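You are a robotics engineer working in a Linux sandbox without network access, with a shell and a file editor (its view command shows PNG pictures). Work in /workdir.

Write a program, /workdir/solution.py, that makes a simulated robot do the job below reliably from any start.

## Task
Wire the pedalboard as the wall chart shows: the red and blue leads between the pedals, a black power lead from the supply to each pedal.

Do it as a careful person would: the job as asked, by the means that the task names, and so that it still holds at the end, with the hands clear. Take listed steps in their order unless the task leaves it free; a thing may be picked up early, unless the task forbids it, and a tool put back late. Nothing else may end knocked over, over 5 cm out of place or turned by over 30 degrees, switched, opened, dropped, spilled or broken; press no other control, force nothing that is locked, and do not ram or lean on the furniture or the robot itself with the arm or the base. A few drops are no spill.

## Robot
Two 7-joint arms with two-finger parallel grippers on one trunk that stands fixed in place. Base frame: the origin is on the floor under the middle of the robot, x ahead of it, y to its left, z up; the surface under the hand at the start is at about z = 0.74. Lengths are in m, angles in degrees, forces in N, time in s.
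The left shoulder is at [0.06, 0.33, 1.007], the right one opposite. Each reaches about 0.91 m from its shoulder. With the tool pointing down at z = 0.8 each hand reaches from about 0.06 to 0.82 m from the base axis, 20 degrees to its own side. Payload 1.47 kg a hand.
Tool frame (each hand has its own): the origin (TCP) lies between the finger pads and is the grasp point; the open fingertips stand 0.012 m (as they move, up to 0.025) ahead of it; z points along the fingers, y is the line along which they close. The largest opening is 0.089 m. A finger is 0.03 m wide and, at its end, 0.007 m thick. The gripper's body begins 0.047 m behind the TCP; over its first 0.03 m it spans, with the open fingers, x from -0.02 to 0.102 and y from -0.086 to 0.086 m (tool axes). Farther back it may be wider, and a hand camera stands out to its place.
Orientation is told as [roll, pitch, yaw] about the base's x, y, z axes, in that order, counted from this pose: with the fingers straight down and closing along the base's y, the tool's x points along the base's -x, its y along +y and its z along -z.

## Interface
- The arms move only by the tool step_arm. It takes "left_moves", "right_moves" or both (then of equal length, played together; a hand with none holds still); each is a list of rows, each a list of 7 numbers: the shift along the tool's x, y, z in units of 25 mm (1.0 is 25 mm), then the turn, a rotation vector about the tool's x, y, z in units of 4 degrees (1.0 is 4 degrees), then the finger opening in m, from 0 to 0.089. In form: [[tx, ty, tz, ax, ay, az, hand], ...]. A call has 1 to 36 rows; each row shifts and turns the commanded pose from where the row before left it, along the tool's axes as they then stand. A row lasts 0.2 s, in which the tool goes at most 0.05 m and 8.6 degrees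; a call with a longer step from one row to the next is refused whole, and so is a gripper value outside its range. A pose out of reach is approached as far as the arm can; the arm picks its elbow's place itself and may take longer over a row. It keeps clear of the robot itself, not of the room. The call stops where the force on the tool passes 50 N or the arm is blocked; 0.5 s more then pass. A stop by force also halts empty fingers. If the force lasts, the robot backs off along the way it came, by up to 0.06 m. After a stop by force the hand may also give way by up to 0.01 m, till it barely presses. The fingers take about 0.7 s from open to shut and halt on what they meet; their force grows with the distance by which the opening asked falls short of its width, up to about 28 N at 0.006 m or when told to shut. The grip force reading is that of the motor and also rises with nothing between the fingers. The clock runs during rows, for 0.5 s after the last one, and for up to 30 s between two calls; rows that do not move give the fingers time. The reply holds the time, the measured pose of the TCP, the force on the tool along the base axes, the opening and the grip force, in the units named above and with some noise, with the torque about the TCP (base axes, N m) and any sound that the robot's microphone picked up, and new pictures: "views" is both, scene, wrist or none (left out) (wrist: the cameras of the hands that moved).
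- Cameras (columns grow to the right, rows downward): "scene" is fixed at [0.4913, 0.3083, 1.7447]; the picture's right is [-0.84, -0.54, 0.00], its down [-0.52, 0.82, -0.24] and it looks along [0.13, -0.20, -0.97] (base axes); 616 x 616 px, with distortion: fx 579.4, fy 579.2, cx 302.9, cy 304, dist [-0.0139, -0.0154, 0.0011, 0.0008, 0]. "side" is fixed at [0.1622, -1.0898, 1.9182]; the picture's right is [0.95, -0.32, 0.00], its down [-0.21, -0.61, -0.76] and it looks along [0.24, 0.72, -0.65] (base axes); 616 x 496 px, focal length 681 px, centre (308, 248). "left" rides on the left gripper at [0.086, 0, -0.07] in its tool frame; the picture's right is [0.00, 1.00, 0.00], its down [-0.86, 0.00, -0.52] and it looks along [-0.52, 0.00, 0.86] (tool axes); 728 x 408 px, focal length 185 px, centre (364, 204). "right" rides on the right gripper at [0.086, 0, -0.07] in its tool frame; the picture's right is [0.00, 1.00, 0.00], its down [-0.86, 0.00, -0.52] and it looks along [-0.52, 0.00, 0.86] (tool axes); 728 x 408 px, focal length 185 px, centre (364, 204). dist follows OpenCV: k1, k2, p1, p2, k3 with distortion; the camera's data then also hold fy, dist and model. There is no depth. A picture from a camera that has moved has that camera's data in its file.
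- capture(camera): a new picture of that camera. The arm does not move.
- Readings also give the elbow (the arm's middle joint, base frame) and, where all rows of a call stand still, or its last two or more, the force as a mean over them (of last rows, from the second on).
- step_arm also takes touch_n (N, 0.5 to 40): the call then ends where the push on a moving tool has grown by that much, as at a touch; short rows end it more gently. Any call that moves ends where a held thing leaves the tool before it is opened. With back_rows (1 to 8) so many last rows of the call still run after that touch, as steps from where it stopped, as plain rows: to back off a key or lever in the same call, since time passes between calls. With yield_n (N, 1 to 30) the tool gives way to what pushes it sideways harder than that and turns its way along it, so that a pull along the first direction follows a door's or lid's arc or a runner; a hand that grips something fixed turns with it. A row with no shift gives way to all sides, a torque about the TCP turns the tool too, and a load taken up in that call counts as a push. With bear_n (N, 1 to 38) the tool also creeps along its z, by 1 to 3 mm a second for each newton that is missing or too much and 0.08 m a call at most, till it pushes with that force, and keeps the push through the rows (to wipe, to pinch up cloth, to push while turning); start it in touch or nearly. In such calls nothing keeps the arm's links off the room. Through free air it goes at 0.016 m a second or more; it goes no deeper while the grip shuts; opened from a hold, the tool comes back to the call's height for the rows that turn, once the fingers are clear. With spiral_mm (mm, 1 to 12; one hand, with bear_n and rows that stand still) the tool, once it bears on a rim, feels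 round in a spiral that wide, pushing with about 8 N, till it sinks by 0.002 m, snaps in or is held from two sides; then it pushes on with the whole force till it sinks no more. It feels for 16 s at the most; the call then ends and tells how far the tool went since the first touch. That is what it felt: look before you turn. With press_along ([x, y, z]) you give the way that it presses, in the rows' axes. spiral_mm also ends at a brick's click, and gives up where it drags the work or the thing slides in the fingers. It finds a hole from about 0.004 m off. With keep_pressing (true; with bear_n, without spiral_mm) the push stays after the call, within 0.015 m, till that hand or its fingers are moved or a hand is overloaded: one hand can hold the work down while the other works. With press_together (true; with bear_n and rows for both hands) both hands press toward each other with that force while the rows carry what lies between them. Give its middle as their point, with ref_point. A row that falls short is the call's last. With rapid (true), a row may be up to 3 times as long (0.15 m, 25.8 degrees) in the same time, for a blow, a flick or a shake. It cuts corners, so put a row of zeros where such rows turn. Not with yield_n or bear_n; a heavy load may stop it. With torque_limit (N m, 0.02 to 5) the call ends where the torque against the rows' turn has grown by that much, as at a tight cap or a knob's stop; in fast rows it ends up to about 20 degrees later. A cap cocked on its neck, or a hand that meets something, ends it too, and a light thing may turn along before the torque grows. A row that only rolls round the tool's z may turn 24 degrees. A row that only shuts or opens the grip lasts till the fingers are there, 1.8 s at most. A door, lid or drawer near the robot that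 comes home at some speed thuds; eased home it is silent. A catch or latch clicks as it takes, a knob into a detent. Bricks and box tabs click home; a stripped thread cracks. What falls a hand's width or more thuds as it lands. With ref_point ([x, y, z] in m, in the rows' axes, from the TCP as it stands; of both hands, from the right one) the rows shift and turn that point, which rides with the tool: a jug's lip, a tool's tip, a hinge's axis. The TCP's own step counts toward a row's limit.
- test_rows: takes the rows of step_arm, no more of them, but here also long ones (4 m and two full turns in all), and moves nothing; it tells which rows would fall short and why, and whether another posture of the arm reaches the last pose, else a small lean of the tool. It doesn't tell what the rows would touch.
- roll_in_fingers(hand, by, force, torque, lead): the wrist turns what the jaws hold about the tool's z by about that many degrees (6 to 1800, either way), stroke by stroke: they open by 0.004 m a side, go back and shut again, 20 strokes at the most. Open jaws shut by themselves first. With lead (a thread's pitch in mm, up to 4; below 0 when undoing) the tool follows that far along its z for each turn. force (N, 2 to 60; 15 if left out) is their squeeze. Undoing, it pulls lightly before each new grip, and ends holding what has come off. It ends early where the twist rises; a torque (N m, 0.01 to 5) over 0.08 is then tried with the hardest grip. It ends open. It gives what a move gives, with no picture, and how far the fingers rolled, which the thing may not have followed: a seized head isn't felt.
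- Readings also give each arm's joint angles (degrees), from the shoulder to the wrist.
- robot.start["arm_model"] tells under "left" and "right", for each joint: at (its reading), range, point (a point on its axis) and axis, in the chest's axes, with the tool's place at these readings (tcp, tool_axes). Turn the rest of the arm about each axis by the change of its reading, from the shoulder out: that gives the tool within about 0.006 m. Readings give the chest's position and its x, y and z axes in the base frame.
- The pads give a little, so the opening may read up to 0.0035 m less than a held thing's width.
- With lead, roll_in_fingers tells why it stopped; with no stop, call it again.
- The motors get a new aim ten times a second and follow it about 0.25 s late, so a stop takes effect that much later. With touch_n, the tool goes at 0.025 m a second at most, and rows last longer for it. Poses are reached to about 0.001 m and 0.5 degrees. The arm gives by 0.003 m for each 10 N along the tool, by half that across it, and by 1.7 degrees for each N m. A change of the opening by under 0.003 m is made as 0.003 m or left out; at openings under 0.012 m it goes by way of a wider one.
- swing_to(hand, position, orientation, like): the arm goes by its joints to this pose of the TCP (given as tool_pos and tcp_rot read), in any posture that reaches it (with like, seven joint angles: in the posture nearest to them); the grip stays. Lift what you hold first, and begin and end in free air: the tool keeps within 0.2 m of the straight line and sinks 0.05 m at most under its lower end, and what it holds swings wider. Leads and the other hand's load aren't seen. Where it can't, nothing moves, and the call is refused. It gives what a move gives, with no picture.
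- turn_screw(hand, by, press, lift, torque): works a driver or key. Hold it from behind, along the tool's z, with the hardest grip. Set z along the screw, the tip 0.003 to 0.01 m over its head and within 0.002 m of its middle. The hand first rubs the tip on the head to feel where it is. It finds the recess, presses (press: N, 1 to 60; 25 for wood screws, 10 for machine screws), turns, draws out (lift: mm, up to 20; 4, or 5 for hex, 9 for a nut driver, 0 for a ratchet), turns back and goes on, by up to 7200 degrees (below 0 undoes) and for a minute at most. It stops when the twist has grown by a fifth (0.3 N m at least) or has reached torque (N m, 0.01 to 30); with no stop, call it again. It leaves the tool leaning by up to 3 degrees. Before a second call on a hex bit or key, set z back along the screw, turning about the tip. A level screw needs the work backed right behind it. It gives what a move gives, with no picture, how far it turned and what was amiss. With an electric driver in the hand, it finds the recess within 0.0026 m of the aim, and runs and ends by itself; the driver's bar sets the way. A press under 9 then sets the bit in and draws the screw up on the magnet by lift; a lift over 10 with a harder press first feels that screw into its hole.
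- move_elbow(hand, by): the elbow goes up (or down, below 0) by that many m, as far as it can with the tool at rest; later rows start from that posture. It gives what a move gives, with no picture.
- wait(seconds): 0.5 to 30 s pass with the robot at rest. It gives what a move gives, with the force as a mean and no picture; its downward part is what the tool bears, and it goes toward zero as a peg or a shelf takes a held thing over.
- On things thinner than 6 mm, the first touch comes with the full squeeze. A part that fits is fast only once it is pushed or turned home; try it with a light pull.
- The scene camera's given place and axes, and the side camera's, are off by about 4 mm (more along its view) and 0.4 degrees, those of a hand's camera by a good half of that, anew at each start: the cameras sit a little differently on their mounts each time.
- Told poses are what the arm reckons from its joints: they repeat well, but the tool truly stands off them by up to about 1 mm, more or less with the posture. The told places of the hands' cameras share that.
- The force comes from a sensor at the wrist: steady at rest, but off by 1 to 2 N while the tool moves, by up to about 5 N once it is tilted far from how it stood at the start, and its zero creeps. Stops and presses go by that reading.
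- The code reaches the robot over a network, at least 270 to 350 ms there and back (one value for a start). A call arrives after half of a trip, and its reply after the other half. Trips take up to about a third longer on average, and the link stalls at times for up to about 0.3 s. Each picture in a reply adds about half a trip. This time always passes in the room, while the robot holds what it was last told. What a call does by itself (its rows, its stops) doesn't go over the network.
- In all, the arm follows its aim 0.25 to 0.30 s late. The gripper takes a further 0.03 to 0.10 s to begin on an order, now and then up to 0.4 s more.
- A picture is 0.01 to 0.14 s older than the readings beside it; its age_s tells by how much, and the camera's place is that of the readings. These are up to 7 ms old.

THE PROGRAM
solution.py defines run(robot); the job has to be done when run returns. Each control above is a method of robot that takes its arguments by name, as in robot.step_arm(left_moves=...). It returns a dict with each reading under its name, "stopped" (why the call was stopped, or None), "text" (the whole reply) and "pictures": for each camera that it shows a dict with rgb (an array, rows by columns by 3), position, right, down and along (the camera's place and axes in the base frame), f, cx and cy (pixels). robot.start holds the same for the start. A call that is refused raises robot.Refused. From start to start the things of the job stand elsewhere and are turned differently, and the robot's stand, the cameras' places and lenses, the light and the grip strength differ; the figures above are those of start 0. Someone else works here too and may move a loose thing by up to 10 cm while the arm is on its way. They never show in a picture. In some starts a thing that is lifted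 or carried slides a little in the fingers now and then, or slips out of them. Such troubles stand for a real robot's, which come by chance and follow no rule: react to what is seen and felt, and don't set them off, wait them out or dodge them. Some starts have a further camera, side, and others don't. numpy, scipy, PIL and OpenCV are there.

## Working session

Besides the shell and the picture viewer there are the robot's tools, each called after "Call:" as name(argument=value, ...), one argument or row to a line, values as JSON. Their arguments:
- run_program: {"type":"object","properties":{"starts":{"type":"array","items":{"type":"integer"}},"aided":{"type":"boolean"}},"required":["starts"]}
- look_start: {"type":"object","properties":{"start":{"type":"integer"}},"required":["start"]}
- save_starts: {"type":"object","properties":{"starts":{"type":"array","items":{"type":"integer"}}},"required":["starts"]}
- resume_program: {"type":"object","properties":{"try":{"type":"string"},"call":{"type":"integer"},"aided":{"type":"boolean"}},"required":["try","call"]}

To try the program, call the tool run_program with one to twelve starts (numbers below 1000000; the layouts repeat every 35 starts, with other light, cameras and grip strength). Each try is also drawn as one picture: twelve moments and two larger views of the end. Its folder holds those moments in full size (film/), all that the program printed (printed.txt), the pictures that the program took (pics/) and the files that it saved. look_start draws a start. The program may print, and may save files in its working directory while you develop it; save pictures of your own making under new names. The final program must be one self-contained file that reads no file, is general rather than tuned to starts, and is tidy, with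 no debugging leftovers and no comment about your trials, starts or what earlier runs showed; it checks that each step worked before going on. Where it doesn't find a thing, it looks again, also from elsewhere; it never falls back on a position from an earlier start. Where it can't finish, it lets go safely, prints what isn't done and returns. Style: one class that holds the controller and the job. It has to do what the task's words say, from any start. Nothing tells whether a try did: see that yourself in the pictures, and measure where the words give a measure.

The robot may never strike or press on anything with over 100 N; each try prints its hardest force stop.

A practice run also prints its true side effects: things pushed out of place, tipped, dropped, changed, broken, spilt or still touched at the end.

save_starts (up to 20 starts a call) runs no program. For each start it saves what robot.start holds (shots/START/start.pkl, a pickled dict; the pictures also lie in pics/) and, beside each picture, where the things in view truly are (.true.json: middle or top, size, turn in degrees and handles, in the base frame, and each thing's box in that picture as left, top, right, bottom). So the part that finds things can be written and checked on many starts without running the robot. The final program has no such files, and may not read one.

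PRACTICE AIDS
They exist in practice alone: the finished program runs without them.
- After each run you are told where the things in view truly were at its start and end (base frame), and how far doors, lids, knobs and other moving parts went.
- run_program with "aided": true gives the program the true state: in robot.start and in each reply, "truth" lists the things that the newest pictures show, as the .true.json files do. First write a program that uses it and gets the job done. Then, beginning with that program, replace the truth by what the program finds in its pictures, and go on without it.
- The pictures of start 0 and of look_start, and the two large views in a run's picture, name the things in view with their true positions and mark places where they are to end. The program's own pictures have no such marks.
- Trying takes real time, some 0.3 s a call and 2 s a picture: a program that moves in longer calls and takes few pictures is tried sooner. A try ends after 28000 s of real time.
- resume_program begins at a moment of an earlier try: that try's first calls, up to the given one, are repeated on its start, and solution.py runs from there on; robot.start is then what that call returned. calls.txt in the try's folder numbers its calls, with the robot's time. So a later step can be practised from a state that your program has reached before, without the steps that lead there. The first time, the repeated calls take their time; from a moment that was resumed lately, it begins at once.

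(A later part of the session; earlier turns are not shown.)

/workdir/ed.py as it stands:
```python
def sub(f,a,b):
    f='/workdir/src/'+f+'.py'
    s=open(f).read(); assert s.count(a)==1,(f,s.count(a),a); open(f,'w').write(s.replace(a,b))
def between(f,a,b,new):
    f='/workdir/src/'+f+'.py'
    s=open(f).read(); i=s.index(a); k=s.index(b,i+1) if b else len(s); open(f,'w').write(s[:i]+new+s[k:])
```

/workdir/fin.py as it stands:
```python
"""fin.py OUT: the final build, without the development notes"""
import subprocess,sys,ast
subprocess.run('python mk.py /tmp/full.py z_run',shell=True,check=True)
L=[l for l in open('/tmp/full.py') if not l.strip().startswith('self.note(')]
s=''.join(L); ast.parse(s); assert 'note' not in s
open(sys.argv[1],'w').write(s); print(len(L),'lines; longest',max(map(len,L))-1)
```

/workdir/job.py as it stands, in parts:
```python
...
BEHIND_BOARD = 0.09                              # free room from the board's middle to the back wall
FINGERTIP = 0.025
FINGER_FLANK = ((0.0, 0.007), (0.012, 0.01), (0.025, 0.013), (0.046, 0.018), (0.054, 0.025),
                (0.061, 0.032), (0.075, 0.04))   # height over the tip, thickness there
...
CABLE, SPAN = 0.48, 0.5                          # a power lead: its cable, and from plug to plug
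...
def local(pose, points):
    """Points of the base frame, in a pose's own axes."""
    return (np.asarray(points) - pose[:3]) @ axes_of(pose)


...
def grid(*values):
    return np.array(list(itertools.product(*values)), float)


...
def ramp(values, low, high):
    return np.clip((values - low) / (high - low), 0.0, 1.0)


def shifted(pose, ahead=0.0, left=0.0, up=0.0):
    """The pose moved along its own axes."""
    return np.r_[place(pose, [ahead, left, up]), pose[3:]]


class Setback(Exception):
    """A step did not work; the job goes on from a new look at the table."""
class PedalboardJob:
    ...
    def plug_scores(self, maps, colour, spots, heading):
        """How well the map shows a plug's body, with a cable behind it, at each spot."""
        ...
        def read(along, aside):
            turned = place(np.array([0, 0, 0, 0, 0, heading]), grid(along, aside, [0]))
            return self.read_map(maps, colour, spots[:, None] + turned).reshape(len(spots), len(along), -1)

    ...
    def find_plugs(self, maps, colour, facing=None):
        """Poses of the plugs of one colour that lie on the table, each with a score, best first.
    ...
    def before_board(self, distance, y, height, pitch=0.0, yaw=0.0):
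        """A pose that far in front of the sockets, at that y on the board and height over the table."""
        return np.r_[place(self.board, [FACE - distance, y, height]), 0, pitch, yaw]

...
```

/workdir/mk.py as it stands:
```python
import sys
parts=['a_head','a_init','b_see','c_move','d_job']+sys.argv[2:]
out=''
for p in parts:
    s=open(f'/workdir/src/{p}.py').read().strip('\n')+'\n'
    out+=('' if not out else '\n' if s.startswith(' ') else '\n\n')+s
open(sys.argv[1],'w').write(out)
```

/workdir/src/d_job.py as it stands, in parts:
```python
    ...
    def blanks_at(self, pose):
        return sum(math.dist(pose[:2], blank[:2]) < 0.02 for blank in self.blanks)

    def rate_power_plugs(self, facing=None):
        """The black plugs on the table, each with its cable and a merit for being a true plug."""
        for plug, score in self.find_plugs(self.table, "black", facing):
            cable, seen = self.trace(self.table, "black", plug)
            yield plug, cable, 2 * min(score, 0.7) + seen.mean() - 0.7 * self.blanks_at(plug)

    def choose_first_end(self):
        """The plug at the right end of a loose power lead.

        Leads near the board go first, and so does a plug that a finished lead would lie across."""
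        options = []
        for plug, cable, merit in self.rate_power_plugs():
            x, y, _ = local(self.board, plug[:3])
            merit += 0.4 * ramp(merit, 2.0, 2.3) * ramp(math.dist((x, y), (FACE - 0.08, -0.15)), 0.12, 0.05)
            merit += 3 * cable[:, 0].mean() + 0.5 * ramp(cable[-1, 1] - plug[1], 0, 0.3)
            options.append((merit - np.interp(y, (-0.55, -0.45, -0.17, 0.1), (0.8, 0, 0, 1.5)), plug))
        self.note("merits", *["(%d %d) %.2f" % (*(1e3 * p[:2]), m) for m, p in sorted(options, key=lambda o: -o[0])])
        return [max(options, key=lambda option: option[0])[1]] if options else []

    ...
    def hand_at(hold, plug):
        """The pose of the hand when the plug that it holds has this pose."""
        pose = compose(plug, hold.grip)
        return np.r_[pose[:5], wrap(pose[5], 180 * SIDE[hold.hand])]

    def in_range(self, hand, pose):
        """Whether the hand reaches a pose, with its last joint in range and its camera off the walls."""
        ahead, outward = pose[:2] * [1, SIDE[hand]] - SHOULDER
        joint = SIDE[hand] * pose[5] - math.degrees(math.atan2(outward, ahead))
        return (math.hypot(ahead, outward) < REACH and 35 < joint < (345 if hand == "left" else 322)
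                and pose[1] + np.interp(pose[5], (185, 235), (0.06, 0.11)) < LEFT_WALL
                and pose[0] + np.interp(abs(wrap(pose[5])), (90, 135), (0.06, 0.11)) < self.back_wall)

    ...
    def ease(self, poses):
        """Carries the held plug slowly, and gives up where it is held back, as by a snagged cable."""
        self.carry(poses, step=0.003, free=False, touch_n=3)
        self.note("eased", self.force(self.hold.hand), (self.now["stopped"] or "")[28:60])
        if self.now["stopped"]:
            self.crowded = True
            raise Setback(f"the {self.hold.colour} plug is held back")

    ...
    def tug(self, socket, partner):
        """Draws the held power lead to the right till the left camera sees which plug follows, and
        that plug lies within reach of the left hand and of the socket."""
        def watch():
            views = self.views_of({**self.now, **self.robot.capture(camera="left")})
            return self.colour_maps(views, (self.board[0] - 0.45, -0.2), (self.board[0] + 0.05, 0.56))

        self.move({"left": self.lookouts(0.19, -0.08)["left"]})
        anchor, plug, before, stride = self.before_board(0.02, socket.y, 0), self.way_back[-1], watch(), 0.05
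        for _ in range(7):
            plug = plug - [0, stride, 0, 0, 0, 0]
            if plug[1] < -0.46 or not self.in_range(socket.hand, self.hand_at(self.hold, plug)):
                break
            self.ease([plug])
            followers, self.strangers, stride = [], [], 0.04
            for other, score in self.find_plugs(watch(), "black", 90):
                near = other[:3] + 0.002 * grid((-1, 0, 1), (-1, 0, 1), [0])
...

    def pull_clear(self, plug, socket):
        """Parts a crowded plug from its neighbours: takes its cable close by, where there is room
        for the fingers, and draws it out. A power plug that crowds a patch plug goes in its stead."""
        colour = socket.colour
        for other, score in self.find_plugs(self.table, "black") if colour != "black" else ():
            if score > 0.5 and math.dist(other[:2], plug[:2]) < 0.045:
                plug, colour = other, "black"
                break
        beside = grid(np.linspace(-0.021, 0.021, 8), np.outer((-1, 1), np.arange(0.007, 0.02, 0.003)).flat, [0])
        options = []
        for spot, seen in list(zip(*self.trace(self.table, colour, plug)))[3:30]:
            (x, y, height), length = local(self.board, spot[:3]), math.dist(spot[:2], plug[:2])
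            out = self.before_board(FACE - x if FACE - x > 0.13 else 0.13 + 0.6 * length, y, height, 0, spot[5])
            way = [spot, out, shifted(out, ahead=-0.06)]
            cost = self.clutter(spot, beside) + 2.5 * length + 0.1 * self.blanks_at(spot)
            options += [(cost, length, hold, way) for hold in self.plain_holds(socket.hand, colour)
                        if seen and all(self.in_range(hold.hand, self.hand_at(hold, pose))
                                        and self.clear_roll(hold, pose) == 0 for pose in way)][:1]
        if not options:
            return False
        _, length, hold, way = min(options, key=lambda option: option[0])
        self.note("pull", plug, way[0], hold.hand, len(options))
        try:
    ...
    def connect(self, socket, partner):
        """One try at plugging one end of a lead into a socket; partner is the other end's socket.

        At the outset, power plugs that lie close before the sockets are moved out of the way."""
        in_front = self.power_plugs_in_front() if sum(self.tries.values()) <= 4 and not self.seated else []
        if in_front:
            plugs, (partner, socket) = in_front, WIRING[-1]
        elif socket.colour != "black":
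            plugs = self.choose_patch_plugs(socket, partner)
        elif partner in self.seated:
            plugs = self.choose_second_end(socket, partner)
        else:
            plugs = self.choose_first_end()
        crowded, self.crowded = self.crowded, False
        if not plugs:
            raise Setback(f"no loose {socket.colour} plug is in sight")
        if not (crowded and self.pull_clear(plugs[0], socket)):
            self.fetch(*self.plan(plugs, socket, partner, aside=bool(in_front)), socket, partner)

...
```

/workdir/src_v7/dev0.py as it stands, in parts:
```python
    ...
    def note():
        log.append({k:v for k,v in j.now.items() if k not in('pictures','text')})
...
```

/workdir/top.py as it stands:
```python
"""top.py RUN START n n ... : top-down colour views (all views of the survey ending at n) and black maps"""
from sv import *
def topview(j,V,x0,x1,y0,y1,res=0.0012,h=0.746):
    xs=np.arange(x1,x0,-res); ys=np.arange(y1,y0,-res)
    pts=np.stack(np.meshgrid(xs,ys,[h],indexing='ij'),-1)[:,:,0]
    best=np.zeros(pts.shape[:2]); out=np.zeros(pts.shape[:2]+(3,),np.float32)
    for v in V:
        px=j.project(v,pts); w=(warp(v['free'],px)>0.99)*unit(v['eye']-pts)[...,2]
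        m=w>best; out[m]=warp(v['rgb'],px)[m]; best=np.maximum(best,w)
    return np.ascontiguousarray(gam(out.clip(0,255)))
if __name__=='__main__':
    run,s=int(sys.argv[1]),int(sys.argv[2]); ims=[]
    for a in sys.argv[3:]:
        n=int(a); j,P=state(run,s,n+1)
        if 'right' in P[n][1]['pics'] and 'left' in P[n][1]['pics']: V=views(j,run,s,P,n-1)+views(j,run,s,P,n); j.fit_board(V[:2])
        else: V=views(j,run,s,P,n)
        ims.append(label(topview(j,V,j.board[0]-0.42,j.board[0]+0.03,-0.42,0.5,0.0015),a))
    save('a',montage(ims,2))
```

```bash
cd /workdir && grep -v -E " (at|fit|refit|holding|eased) " runs/035_start325/notes.txt | cut -c1-200 | awk '$1>=185 && $1<=275'; python top.py 035 325 $(grep sockets runs/035_start325/notes.txt | awk '$1>=185 && $1<=275{print $1}' | head -4)
```

```text
193 t=444 sockets [694.8 172.5 740.0 0.0 0.0 -1.9] 6/0.82 4/0.81 3/0.90 4/0.88 3/0.69 3/0.58
193 t=444 socket supply 2
193 t=444 merits (442 11) 4.14 (381 -147) 3.90 (517 50) 3.01 (609 -334) 2.93 (444 523) 2.08 (378 371) 1.91 (379 -119) 1.53 (382 346) 0.99 (439 497) 0.96 (249 385) -0.09
193 t=444 plan [442.8 11.5 746.0 0.0 0.0 288.0] right [  0.   0. 180.] True
196 t=452 fits [442.8 11.5 746.0 0.0 0.0 288.0] [439.9 12.5 746.0 0.0 0.0 282.0] 0.6318815
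198 t=458 landed [438.7 18.4 766.5 0.0 0.0 -258.0] [-0.1 -0.7 0.9 -0.1 0.0 -0.1]
199 t=459 grasp [439.9 12.5 746.0 0.0 0.0 282.0] 0.0119
204 t=467 watch [441.3 487.0 746.0 0.0 0.0 90.0] 0.954963 -0.1409032 0.5050
204 t=467 watch [378.3 371.5 746.0 0.0 0.0 90.0] 0.8777462 0.8668345 0.3936
204 t=467 watch [388.8 -98.0 746.0 0.0 0.0 60.0] 0.6376209 -0.5444022 0.0928
204 t=467 watch [400.8 -132.5 746.0 0.0 0.0 42.0] 0.39192212 -0.5659589 0.1198
204 t=467 watch [517.8 196.0 746.0 0.0 0.0 96.0] 0.3910904 0.4068821 0.2291
204 t=467 watch [385.8 -84.5 746.0 0.0 0.0 120.0] 0.38074127 -0.8046289 0.0832
204 t=467 watch [435.3 -194.0 746.0 0.0 0.0 6.0] 0.34911504 -0.42000002 0.1761
204 t=467 watch [405.3 -113.0 746.0 0.0 0.0 60.0] 0.33971673 -0.67971253 0.0998
204 t=467 watch [378.3 -123.5 746.0 0.0 0.0 60.0] 0.30847937 -0.56524247 0.1202
204 t=467 watch [355.8 -155.0 746.0 0.0 0.0 78.0] 0.2412665 -0.42135444 0.1587
204 t=467 follower [441.3 487.0 746.0 0.0 0.0 90.0] 0.1270
207 t=478 watch [433.8 346.0 746.0 0.0 0.0 84.0] 0.90424234 0.01975616 0.5029
207 t=478 watch [378.3 371.5 746.0 0.0 0.0 90.0] 0.87212306 0.8668345 0.5315
207 t=478 watch [382.8 -144.5 746.0 0.0 0.0 264.0] 0.55405396 -0.30803338 0.0544
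207 t=478 watch [517.8 193.0 746.0 0.0 0.0 96.0] 0.3841329 0.40028802 0.3594
207 t=478 watch [381.3 -117.5 746.0 0.0 0.0 108.0] 0.30156338 -0.568094 0.0672
207 t=478 watch [520.8 44.5 746.0 0.0 0.0 114.0] 0.23921527 0.22561443 0.2186
207 t=478 watch [310.8 172.0 746.0 0.0 0.0 78.0] 0.20019004 0.18508849 0.3519
207 t=478 follower [433.8 346.0 746.0 0.0 0.0 84.0] -0.0140
209 t=484 DROP supply 2 [596.8 -6.3 789.7 0.1 -0.1 -2.2]
214 t=491 SETBACK the black plug slipped out of the fingers
218 t=502 sockets [694.8 171.7 740.0 0.0 0.0 -1.9] 5/0.81 4/0.65 3/0.91 4/0.89 3/0.68 3/0.63 1/-0.03
218 t=502 socket supply 2
218 t=502 merits (381 -150) 3.88 (597 -14) 3.71 (543 -11) 3.43 (604 -5) 3.37 (384 -119) 2.15 (433 347) 2.07 (378 371) 1.92 (379 -103) 1.92 (355 -348) 1.40 (382 346) 1.02
218 t=502 plan [381.3 -150.5 746.0 0.0 0.0 270.0] right [  0.   0. 180.] True
221 t=511 fits [381.3 -150.5 746.0 0.0 0.0 270.0] [382.8 -146.0 746.0 0.0 0.0 270.0] 0.6808874
223 t=517 landed [382.8 -140.0 766.5 0.0 0.0 -270.0] [0.0 -0.4 0.7 0.1 0.0 -0.1]
224 t=518 grasp [382.8 -146.0 746.0 0.0 0.0 270.0] 0.0116
229 t=527 watch [433.8 346.0 746.0 0.0 0.0 84.0] 0.8682627 0.9120938 0.5245
229 t=527 watch [379.8 331.0 746.0 0.0 0.0 90.0] 0.77776325 -0.07395843 0.5070
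229 t=527 watch [597.3 -15.5 746.0 0.0 0.0 30.0] 0.43196067 0.48656264 0.2679
229 t=527 watch [520.8 193.0 746.0 0.0 0.0 96.0] 0.42033234 0.40700075 0.3940
229 t=527 watch [543.3 -30.5 746.0 0.0 0.0 120.0] 0.30811957 0.30007318 0.2166
229 t=527 watch [307.8 161.5 746.0 0.0 0.0 42.0] 0.28424698 0.28349197 0.3457
229 t=527 watch [523.8 32.5 746.0 0.0 0.0 120.0] 0.21820955 0.27678192 0.2517
229 t=527 follower [379.8 331.0 746.0 0.0 0.0 90.0] -0.0290
248 t=572 sockets [695.8 171.7 740.0 0.0 0.0 -1.6] 6/0.79 4/0.39 4/0.89 4/0.89 4/0.78 4/0.59 4/0.43
248 t=572 socket compressor 9V
248 t=572 merits (377 335) 5.81 (419 46) 0.61 (433 344) 0.32 (355 -348) 0.10 (457 7) -0.02 (605 -3) -0.42 (598 -14) -2.11 (521 190) -2.30 (521 41) -3.21
248 t=572 plan [377.8 335.5 746.0 0.0 0.0 90.0] left [  0.   0. 180.] True
251 t=581 fits [377.8 335.5 746.0 0.0 0.0 90.0] [379.3 332.5 746.0 0.0 0.0 90.0] 0.66048676
253 t=586 landed [379.3 326.5 766.5 0.0 0.0 270.0] [-0.0 -0.1 1.2 -0.2 -0.2 0.0]
254 t=588 grasp [379.3 332.5 746.0 0.0 0.0 90.0] 0.0119
275 t=644 sockets [696.2 172.2 740.0 0.0 0.0 -1.8] 6/0.79 4/0.77 4/0.87 4/0.91 3/0.60 4/0.60 3/0.63 3/0.61
275 t=644 socket supply 1
275 t=644 merits (603 -17) 3.76 (546 -9) 3.41 (609 -8) 3.37 (613 -336) 2.97 (489 5) 2.89 (525 37) 2.89 (523 213) 2.35 (433 347) 2.26 (532 244) 1.45 (309 170) 0.87
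275 t=644 plan [603.2 -17.0 746.0 0.0 0.0 324.0] right [0. 0. 0.] False
```

View /workdir/view/a.png

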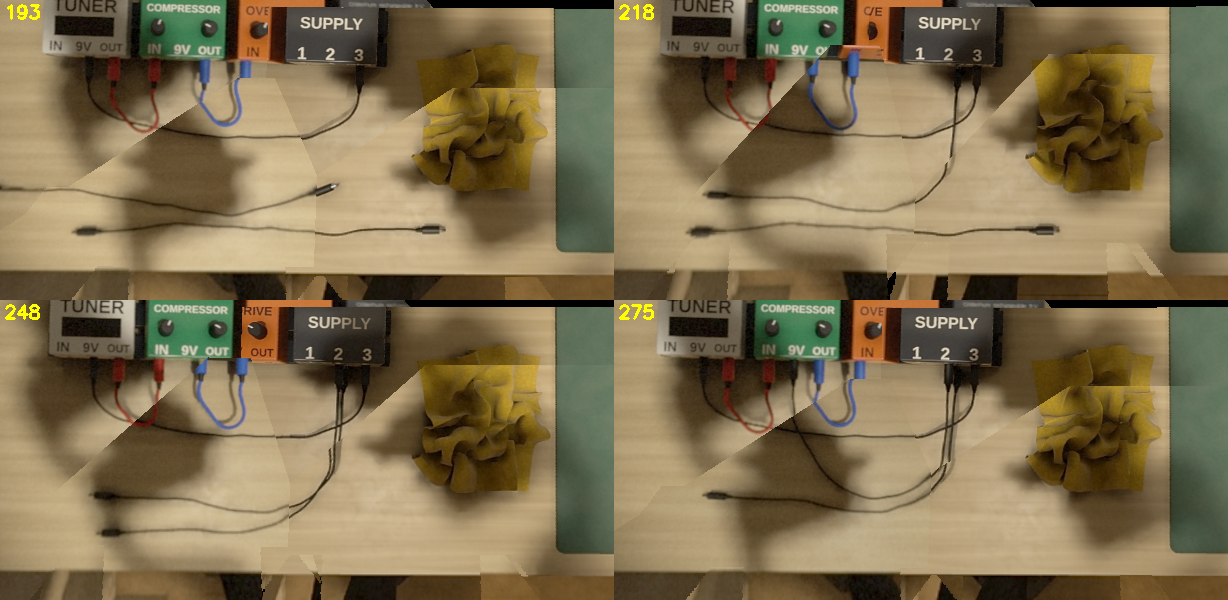

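```bash
cd /workdir && grep -v -E " (fit|watch|eased) " runs/035_start339/notes.txt | cut -c1-170 | awk '$1>=236 && $1<=389' | grep -v merits
```

```text
238 t=580 holding [-2.2 -3.  20.3]
238 t=580 at [ 2.2 -0.5 -0.3] [-0.3  0.1 -0.8]  
240 t=582 at [ 8.2 -0.5 -0.3] [-16.   -2.3   3.1] snap 
248 t=601 sockets [763.7 179.2 740.0 0.0 0.0 5.1] 4/0.80 4/0.84 4/0.89 4/0.95 3/0.69 2/0.48
248 t=601 socket supply 2
248 t=601 plan [534.2 -147.5 746.0 0.0 0.0 276.0] right [  0.    4.2 180. ] True
251 t=610 fits [534.2 -147.5 746.0 0.0 0.0 276.0] [533.4 -146.0 746.0 0.0 0.0 276.0] 0.749213
253 t=616 landed [532.6 -138.2 767.5 0.0 4.2 -264.0] [-0.4 0.2 1.0 0.0 -0.1 0.0]
254 t=617 grasp [533.4 -146.0 746.0 0.0 0.0 276.0] 0.0120
259 t=626 follower [535.7 325.0 746.0 0.0 0.0 90.0] -0.0350
260 t=630 refit [762.7 180.5 740.0 0.0 0.0 4.8] [-1.9 1.6 0.0 0.0 0.0 -0.3]
262 t=634 at [-2.9  1.8 -0.7] [-0.8  0.4 -0.2]  ): the force on the tool changed
263 t=640 at [ 2.3 -2.8  2.2] [-0.7  1.4 -1.1]  ): it sank and bears again, or i
263 t=640 at [ 2.3 -2.8  2.2] [-0.7  1.4 -1.1]  ): it sank and bears again, or i
268 t=650 holding [ 1.5 -2.1 19.4]
268 t=650 at [ 1.9 -3.2  0.5] [ 0.4  0.7 -0.8]  
270 t=652 at [ 5.7 -3.2 -0.6] [-19.4  -6.8   4.1]  
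271 t=653 holding [ 1.3 -2.1 19.6]
271 t=653 at [ 5.7 -3.3 -0.7] [ 1.6  1.9 -3.3]  
273 t=655 at [ 5.9 -3.3 -0.4] [-17.7  -6.8   3. ]  
275 t=658 at [-9.8 -3.3  0.5] [-0.1  0.4 -0.3]  
275 t=658 drawn [-0.00976946 -0.00330341  0.00054021]
280 t=673 SETBACK the plug did not snap into supply 2
284 t=686 sockets [764.2 179.2 740.0 0.0 0.0 5.2] 3/0.78 4/0.66 3/0.90 3/0.97 3/0.67 3/0.43 -0/-0.16
284 t=686 socket supply 2
284 t=686 plan [537.7 -149.0 746.0 0.0 0.0 300.0] right [  0.    4.3 180. ] True
287 t=694 fits [537.7 -149.0 746.0 0.0 0.0 300.0] [536.7 -149.5 746.0 0.0 0.0 294.0] 0.80401975
289 t=700 landed [533.5 -142.3 767.6 0.0 4.3 -246.0] [-0.2 0.1 0.8 -0.2 0.1 0.1]
290 t=701 grasp [536.7 -149.5 746.0 0.0 0.0 294.0] 0.0115
295 t=709 follower [533.2 313.0 746.0 0.0 0.0 84.0] -0.0470
296 t=713 refit [763.4 181.0 740.0 0.0 0.0 4.6] [-2.7 2.6 0.0 0.0 0.0 -0.6]
298 t=717 at [-1.7 -0.2  0.2] [-0.9  0.1 -0.1]  ): the force on the tool changed
299 t=723 at [ 3.5 -3.4  1.3] [-0.6  0.7 -1.3]  ): it sank and bears again, or i
299 t=723 at [ 3.5 -3.4  1.3] [-0.6  0.7 -1.3]  ): it sank and bears again, or i
305 t=733 holding [-0.7 -1.5 22.3]
305 t=733 at [ 3.1 -3.8 -0.1] [ 0.5  0.5 -0.8]  
307 t=736 at [ 5.9 -3.9 -1.7] [-21.4  -6.3   3.3]  
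308 t=737 holding [-0.2 -2.1 22.6]
308 t=737 at [ 5.9 -3.8 -2. ] [ 0.3  2.7 -3.6]  
310 t=740 at [ 6.4 -3.9 -2.3] [-21.4  -5.9   5.1]  
312 t=743 at [-9.1 -4.1 -0.5] [-0.3  0.5 -0.4]  
312 t=743 drawn [-0.00913265 -0.00414421 -0.00053259]
317 t=756 SETBACK the plug did not snap into supply 2
321 t=767 sockets [766.1 179.6 740.0 0.0 0.0 5.5] 4/0.76 4/0.69 4/0.93 4/0.97 3/0.76 -2/0.43 -1/-0.29
321 t=767 socket supply 2
321 t=767 plan [539.6 -150.5 746.0 0.0 0.0 306.0] right [  0.    4.8 180. ] True
324 t=776 fits [539.6 -150.5 746.0 0.0 0.0 306.0] [536.9 -149.3 746.0 0.0 0.0 306.0] 0.7864991
326 t=782 landed [532.2 -142.8 767.7 0.0 4.8 -234.0] [-0.7 -0.4 0.3 0.1 -0.0 0.0]
327 t=783 grasp [536.9 -149.3 746.0 0.0 0.0 306.0] 0.0115
332 t=791 follower [532.1 305.5 746.0 0.0 0.0 84.0] -0.0545
333 t=795 refit [764.5 179.7 740.0 0.0 0.0 5.3] [-2.0 0.2 0.0 0.0 0.0 -0.1]
335 t=799 at [-2.5 -1.6  1.2] [-2.5 -1.8  0.9]  ): the force on the tool changed
336 t=809 at [ 4.1 -1.9  2.6] [-2.2 -0.2 -2.8]  ): it sank and bears again, or i
336 t=809 at [ 4.1 -1.9  2.6] [-2.2 -0.2 -2.8]  ): it sank and bears again, or i
341 t=818 holding [ 1.8 -1.9 18.2]
341 t=818 at [ 3.1 -2.7 -0.2] [ 0.5  0.2 -1.2]  
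343 t=821 at [ 6.1 -2.3 -2.4] [-19.5  -6.6   3. ]  
344 t=822 holding [ 1.5 -1.4 18.3]
344 t=822 at [ 6.2 -2.3 -2.5] [-0.2  2.3 -5.1]  
346 t=824 at [ 7.8 -2.8 -3.2] [-16.6  -4.5  -2. ]  
348 t=827 at [-9.4 -2.3 -0.1] [-0.3  0.2 -0.4]  
348 t=827 drawn [-0.00935601 -0.00227844 -0.0001315 ]
353 t=840 SETBACK the plug did not snap into supply 2
357 t=853 sockets [768.4 179.7 740.0 0.0 0.0 6.2] 4/0.79 4/0.86 4/0.89 3/0.96 3/0.66 -1/0.48 4/-0.34
357 t=853 socket supply 2
357 t=853 plan [538.9 -149.0 746.0 0.0 0.0 312.0] right [  0.    5.6 180. ] True
360 t=862 fits [538.9 -149.0 746.0 0.0 0.0 312.0] [537.0 -148.3 746.0 0.0 0.0 312.0] 0.78663504
362 t=868 landed [531.4 -142.0 767.8 0.0 5.6 -228.0] [0.3 -0.5 1.3 -0.1 0.1 0.2]
363 t=869 grasp [537.0 -148.3 746.0 0.0 0.0 312.0] 0.0120
370 t=882 follower [517.9 289.0 746.0 0.0 0.0 84.0] -0.0710
371 t=885 refit [766.8 179.4 740.0 0.0 0.0 6.0] [-2.2 -0.1 0.0 0.0 0.0 -0.2]
373 t=889 at [-1.4 -1.8  0.4] [-1.2 -0.3 -0.3]  ): the force on the tool changed
374 t=903 at [ 4.5 -1.5  3.5] [-1.4 -0.2 -1.9]  ): it sank and bears again, or i
374 t=903 at [ 4.5 -1.5  3.5] [-1.4 -0.2 -1.9]  ): it sank and bears again, or i
379 t=913 holding [ 1.3 -1.3 18.3]
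379 t=913 at [ 3.2 -2.3  0.8] [ 0.7  0.9 -1.4]  
381 t=915 at [ 9.5 -2.1  0.2] [-11.9  -3.6   2.2] snap 
389 t=934 sockets [768.9 179.8 740.0 0.0 0.0 6.4] 4/0.76 4/0.67 3/0.91 4/0.95 3/0.62 -0/0.48 6/0.64
389 t=934 socket compressor 9V
389 t=934 plan [518.4 289.0 746.0 0.0 0.0 84.0] left [  0.   0. 180.] True
```

```bash
cd /workdir && cat > tg.py <<'E'
import glob,re,math,collections
n=0
for f in sorted(glob.glob('runs/03[0-9]_start*/notes.txt')):
    Ls=open(f).read().splitlines()
    W=collections.defaultdict(list)
    for i,l in enumerate(Ls):
        w=l.replace('[',' ').replace(']',' ').split()
        if w[2]=='watch': W[w[0]].append([float(x) for x in w[3:]])
        if w[2]=='follower' and float(w[-1])<0:
            n+=1; p=[float(x) for x in w[3:5]]
            near=[(round(math.dist(p,o[:2])),round(o[6],2),round(o[7],2)) for o in W[w[0]] if 1<math.dist(p,o[:2])<50 and o[6]>0.4]
            if near:
                nxt=[x.split(' ',2)[2][:50] for x in Ls[i:] if 'SETBACK' in x and int(x.split()[0])<int(w[0])+45]
                print(f[5:18],w[0],near,nxt)
print(n)
E
python tg.py
```

```text
030_start196/ 142 [(35, 0.86, 0.93)] []
032_start191/ 158 [(22, 0.53, -0.24)] ['SETBACK the fingers landed on something beside the']
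032_start198/ 221 [(47, 0.91, 0.94)] []
034_start204/ 222 [(50, 0.52, 0.59)] []
034_start208/ 190 [(50, 0.63, -0.09)] ['SETBACK the black plug is no longer there', 'SETBACK the black plug is no longer there', 'SETBACK the fingers landed on something beside the']
034_start294/ 158 [(35, 0.91, -0.16)] []
035_start339/ 259 [(35, 0.53, 0.19)] ['SETBACK the plug did not snap into supply 2']
035_start339/ 295 [(30, 0.53, 0.28)] ['SETBACK the plug did not snap into supply 2']
035_start339/ 332 [(23, 0.57, 0.55)] ['SETBACK the plug did not snap into supply 2']
035_start339/ 370 [(32, 0.5, 0.01)] ['SETBACK the fingers landed on something beside the']
035_start373/ 263 [(42, 0.88, 0.88)] ['SETBACK the plug did not find compressor 9V']
035_start373/ 339 [(41, 0.57, 0.58)] []
130
```

```bash
cd /workdir && grep -h SETBACK runs/03[0-4]_start*/notes.txt | cut -d' ' -f4- | sort | uniq -c | sort -rn; ls -d runs/03[0-4]_start* | wc -l; grep -h "pulling 0" runs/0[23]*_start*/notes.txt | awk '{print $4}' | sort | uniq -c | tr '\n' ';'; echo; grep -h -B8 "did not snap" runs/03[0-4]_start*/notes.txt | grep -E " at | SETB|holding" | cut -c1-100 | head -50
```

```text
      7 the fingers landed on something beside the black plug
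      6 the black plug is no longer there
      4 the black plug is held back
      2 the plug did not snap into tuner OUT
      2 the plug did not snap into supply 3
      2 the fingers landed on something beside the red plug
      1 the plug did not snap into supply 1
      1 the plug did not snap into overdrive 9V
      1 the plug did not snap into compressor IN
      1 the plug binds in the mouth of tuner OUT
      1 the plug binds in the mouth of compressor IN
      1 the black plug slipped out of the fingers
      1 the black plug cannot be gripped where it lies
35
      1 0.0000;      1 0.0008;      2 0.0012;      1 0.0021;      1 0.0023;      1 0.0024;      1 0.0025;     10 0.0027;      7 0.0028;      7 0.0029;      7 0.0031;      2 0.0032;      1 0.0033;      1 0.0036;      1 0.0039;      1 0.0040;      3 0.0043;      1 0.0047;      2 0.0053;      1 0.0057;
29 t=77 at [27.3  1.1 -1.4] [-15.5  -0.3   0.2]  
31 t=80 holding [-3.  -4.  21.9]
31 t=80 at [27.3  1.1 -1.3] [ 4.1  2.1 -3.7]  
33 t=82 at [31.7  1.3 -0.9] [-15.1  -0.7   3.2]  
34 t=83 holding [-2.2 -3.5 21.4]
34 t=83 at [32.4  1.2 -1.2] [ 3.8  1.6 -3.7]  
36 t=85 at [38.2  1.3 -0.8] [-12.3   1.2  -0.3]  
38 t=87 at [38.5  1.4 -0.9] [-0.4  0.7 -0.1]  : the force on the tool changed 
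41 t=93 SETBACK the plug did not snap into tuner OUT
132 t=317 at [ 7.4 -3.7  3.3] [-3.7 -1.1 -4.8]  ): it sank and bears again, or i
137 t=327 holding [ 0.4  0.4 19.2]
137 t=327 at [ 6.  -3.9 -1. ] [ 0.9  0.6 -1.2]  
139 t=329 at [ 7.9 -3.6 -1.9] [-19.3  -4.1   5.6]  
140 t=330 holding [ 0.3  0.6 19.2]
140 t=330 at [ 7.6 -3.7 -2. ] [ 0.7  0.6 -2.7]  
142 t=332 at [ 7.9 -3.5 -1.7] [-18.6  -4.2   2.2]  
144 t=335 at [-10.4  -3.8  -1. ] [-0.1 -0.2 -0.3]  
149 t=348 SETBACK the plug did not snap into supply 3
282 t=686 at [ 0.3 -2.2  0.8] [-5.4 -2.7 -1.1]  
287 t=696 holding [-0.1  0.  19.9]
287 t=696 at [-0.5 -2.2 -1.1] [ 1.   0.4 -1.7]  
289 t=698 at [ 5.1 -2.4 -3. ] [-19.5  -6.6   2.6]  
290 t=699 holding [-1.   0.1 20.4]
290 t=699 at [ 4.9 -2.4 -3.2] [ 2.3  0.9 -4.8]  
292 t=701 at [ 6.9 -3.  -3.1] [-11.4  -3.9  -9.7]  
294 t=704 at [-9.9 -2.8 -0.6] [ 0.3 -0.3 -0.6]  
299 t=718 SETBACK the plug did not snap into supply 1
28 t=84 at [28.1 -0.2 -1.1] [-13.2   1.8   0.6]  
30 t=86 holding [-2.3 -2.4 20.8]
30 t=86 at [28.2 -0.2 -1.2] [ 3.1  2.5 -2.8]  
32 t=89 at [31.8 -0.1 -1. ] [-18.4   1.4   4.2]  
33 t=90 holding [-2.4 -2.4 20.7]
33 t=90 at [31.8 -0.1 -0.9] [ 0.6  2.9 -0.8]  
35 t=92 at [35.9  0.5 -0.8] [-15.9   2.3   1.9]  
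37 t=94 at [35.8  0.5 -0.7] [-2.5  2.1  0.7]  : the force on the tool changed 
40 t=100 SETBACK the plug did not snap into tuner OUT
290 t=738 at [2.4 0.3 2.2] [-0.5  0.  -0.1]  : it sank and bears again, or is
295 t=747 holding [-4.7 -4.4 23.1]
295 t=747 at [ 1.1 -0.7 -1.5] [ 0.7  0.1 -0.5]  
297 t=750 at [ 4.5 -0.9 -3. ] [-22.6   2.3   4.5]  
298 t=751 holding [-4.9 -4.2 23.3]
298 t=751 at [ 4.2 -0.6 -3.4] [ 1.3 -0.1 -6. ]  
300 t=753 at [ 4.1 -0.6 -3.5] [-23.7   2.9   0.7]  
302 t=756 at [-10.   -0.7  -0.3] [ 0.2 -0.2  0. ]  
307 t=769 SETBACK the plug did not snap into overdrive 9V
57 t=154 at [25.6 -0.4 -1.3] [-22.7   1.1   6.2]  
58 t=156 holding [-3.3 -2.7 21. ]
58 t=156 at [25.7 -0.4 -1.3] [ 3.4  1.6 -0.9]  
60 t=158 at [28.6 -0.6 -1.1] [-17.3   1.7   1.1]  
61 t=159 holding [-2.9 -2.6 20.9]
```

```bash
cd /workdir && cp -r src src_v8 && cat > e6.py <<'E'
from ed import *
sub('d_job','''    def choose_first_end(self):
        """The plug at the right end of a loose power lead.

        Leads near the board go first, and so does a plug that a finished lead would lie across."""
        options = []
        for plug, cable, merit in self.rate_power_plugs():
            x, y, _ = local(self.board, plug[:3])
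''','''    def choose_first_end(self, socket):
        """The plug at the right end of a loose power lead.

        A plug that has been in the hand goes first. So do leads near the board, and a plug that a
        finished lead would lie across."""
        options, known = [], self.whereabouts.get(socket)
        for plug, cable, merit in self.rate_power_plugs():
            x, y, _ = local(self.board, plug[:3])
            if known is not None and not self.blanks_at(known):
                merit += 0.8 * ramp(math.dist(plug[:2], known[:2]), 0.08, 0.03)
''')
sub('d_job','plugs = self.choose_first_end()','plugs = self.choose_first_end(socket)')
sub('d_job','''            way = [spot, out, shifted(out, ahead=-0.06)]
''','''            way = [spot] + [np.r_[max(pose[0], self.board[0] - BEFORE_BOARD), pose[1:]]
                            for pose in (out, shifted(out, ahead=-0.06))]
''')
sub('a_head','''FINGERTIP = 0.025
''','''BEFORE_BOARD = 0.26                              # and up to where a lead is safe from the table's edge
FINGERTIP = 0.025
''')
between('d_job','''        anchor, plug, before, stride = self.before_board(0.02, socket.y, 0)''','''    def pull_clear(''','''        anchor, plug, before = self.before_board(0.02, socket.y, 0), self.way_back[-1], watch()
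        stride, excess = 0.05, math.inf
        for _ in range(7):
            plug = plug - [0, stride, 0, 0, 0, 0]
            if plug[1] < -0.46 or not self.in_range(socket.hand, self.hand_at(self.hold, plug)):
                break
            self.ease([plug])
            seen, followers, self.strangers, stride = self.find_plugs(watch(), "black", 90), [], [], 0.04
            for other, score in seen:
                near = other[:3] + 0.002 * grid((-1, 0, 1), (-1, 0, 1), [0])
                earlier = self.plug_scores(before, "black", near, other[5]).max()
                span = math.dist(other[:2], plug[:2])
                self.note("watch", other, score, earlier, math.dist(other[:2], plug[:2]))
                if earlier > score - 0.15:
                    self.strangers.append(other)
                elif score - max(earlier, 0) > 0.3 and -0.07 < span - SPAN < 0.05:
                    followers.append((abs(span - SPAN) - 0.05 * score, other))
            excess = math.inf
            if followers:
                follower = self.whereabouts[partner] = min(followers, key=lambda option: option[0])[1]
                excess = max(math.dist(follower[:2], anchor[:2]) - 0.455, follower[1] - 0.36)
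                self.note("follower", follower, excess)
                if excess > 0:
                    stride = excess + 0.012
                elif not any(score > 0.45 and 0 < math.dist(other[:2], follower[:2]) < 0.036 for other, score in seen):
                    break
        if excess > 0:
            self.blanks.append(self.way_back[0])
            raise Setback("no plug was seen to follow the black lead")

''')
sub('d_job','''that plug lies within reach of the left hand and of the socket."""''','''that plug lies apart from others, within reach of the left hand and of the socket."""''')
E
cat ed.py; python e6.py && sed -n '/def tug/,/def pull_clear/p' src/d_job.py
```

```text
def sub(f,a,b):
    f='/workdir/src/'+f+'.py'
    s=open(f).read(); assert s.count(a)==1,(f,s.count(a),a); open(f,'w').write(s.replace(a,b))
def between(f,a,b,new):
    f='/workdir/src/'+f+'.py'
    s=open(f).read(); i=s.index(a); k=s.index(b,i+1) if b else len(s); open(f,'w').write(s[:i]+new+s[k:])
    def tug(self, socket, partner):
        """Draws the held power lead to the right till the left camera sees which plug follows, and
        that plug lies apart from others, within reach of the left hand and of the socket."""
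        def watch():
            views = self.views_of({**self.now, **self.robot.capture(camera="left")})
            return self.colour_maps(views, (self.board[0] - 0.45, -0.2), (self.board[0] + 0.05, 0.56))

        self.move({"left": self.lookouts(0.19, -0.08)["left"]})
        anchor, plug, before = self.before_board(0.02, socket.y, 0), self.way_back[-1], watch()
        stride, excess = 0.05, math.inf
        for _ in range(7):
            plug = plug - [0, stride, 0, 0, 0, 0]
            if plug[1] < -0.46 or not self.in_range(socket.hand, self.hand_at(self.hold, plug)):
                break
            self.ease([plug])
            seen, followers, self.strangers, stride = self.find_plugs(watch(), "black", 90), [], [], 0.04
            for other, score in seen:
                near = other[:3] + 0.002 * grid((-1, 0, 1), (-1, 0, 1), [0])
                earlier = self.plug_scores(before, "black", near, other[5]).max()
                span = math.dist(other[:2], plug[:2])
                self.note("watch", other, score, earlier, math.dist(other[:2], plug[:2]))
                if earlier > score - 0.15:
                    self.strangers.append(other)
                elif score - max(earlier, 0) > 0.3 and -0.07 < span - SPAN < 0.05:
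                    followers.append((abs(span - SPAN) - 0.05 * score, other))
            excess = math.inf
            if followers:
                follower = self.whereabouts[partner] = min(followers, key=lambda option: option[0])[1]
                excess = max(math.dist(follower[:2], anchor[:2]) - 0.455, follower[1] - 0.36)
                self.note("follower", follower, excess)
                if excess > 0:
                    stride = excess + 0.012
                elif not any(score > 0.45 and 0 < math.dist(other[:2], follower[:2]) < 0.036 for other, score in seen):
                    break
        if excess > 0:
            self.blanks.append(self.way_back[0])
            raise Setback("no plug was seen to follow the black lead")

    def pull_clear(self, plug, socket):
```

```bash
cd /workdir && cat > e7.py <<'E'
from ed import *
sub('d_job','''                if excess > 0:
                    stride = excess + 0.012
                elif not any(score > 0.45 and 0 < math.dist(other[:2], follower[:2]) < 0.036 for other, score in seen):
                    break
''','''                gaps = [math.dist(other[:2], follower[:2]) for other, score in seen if score > 0.45]
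                if excess > 0:
                    stride = excess + 0.012
                elif not any(0 < gap < 0.036 for gap in gaps):
                    break
''')
E
python e7.py && python fin.py final.py && python lint.py final.py && python mk.py job.py && python mk.py solution.py dev1 slip && python -c "import ast;ast.parse(open('solution.py').read())"
```

```text
1162 lines; longest 112
unused global run
unused def run
unused def __init__
unused local search_board row
undefined []
```

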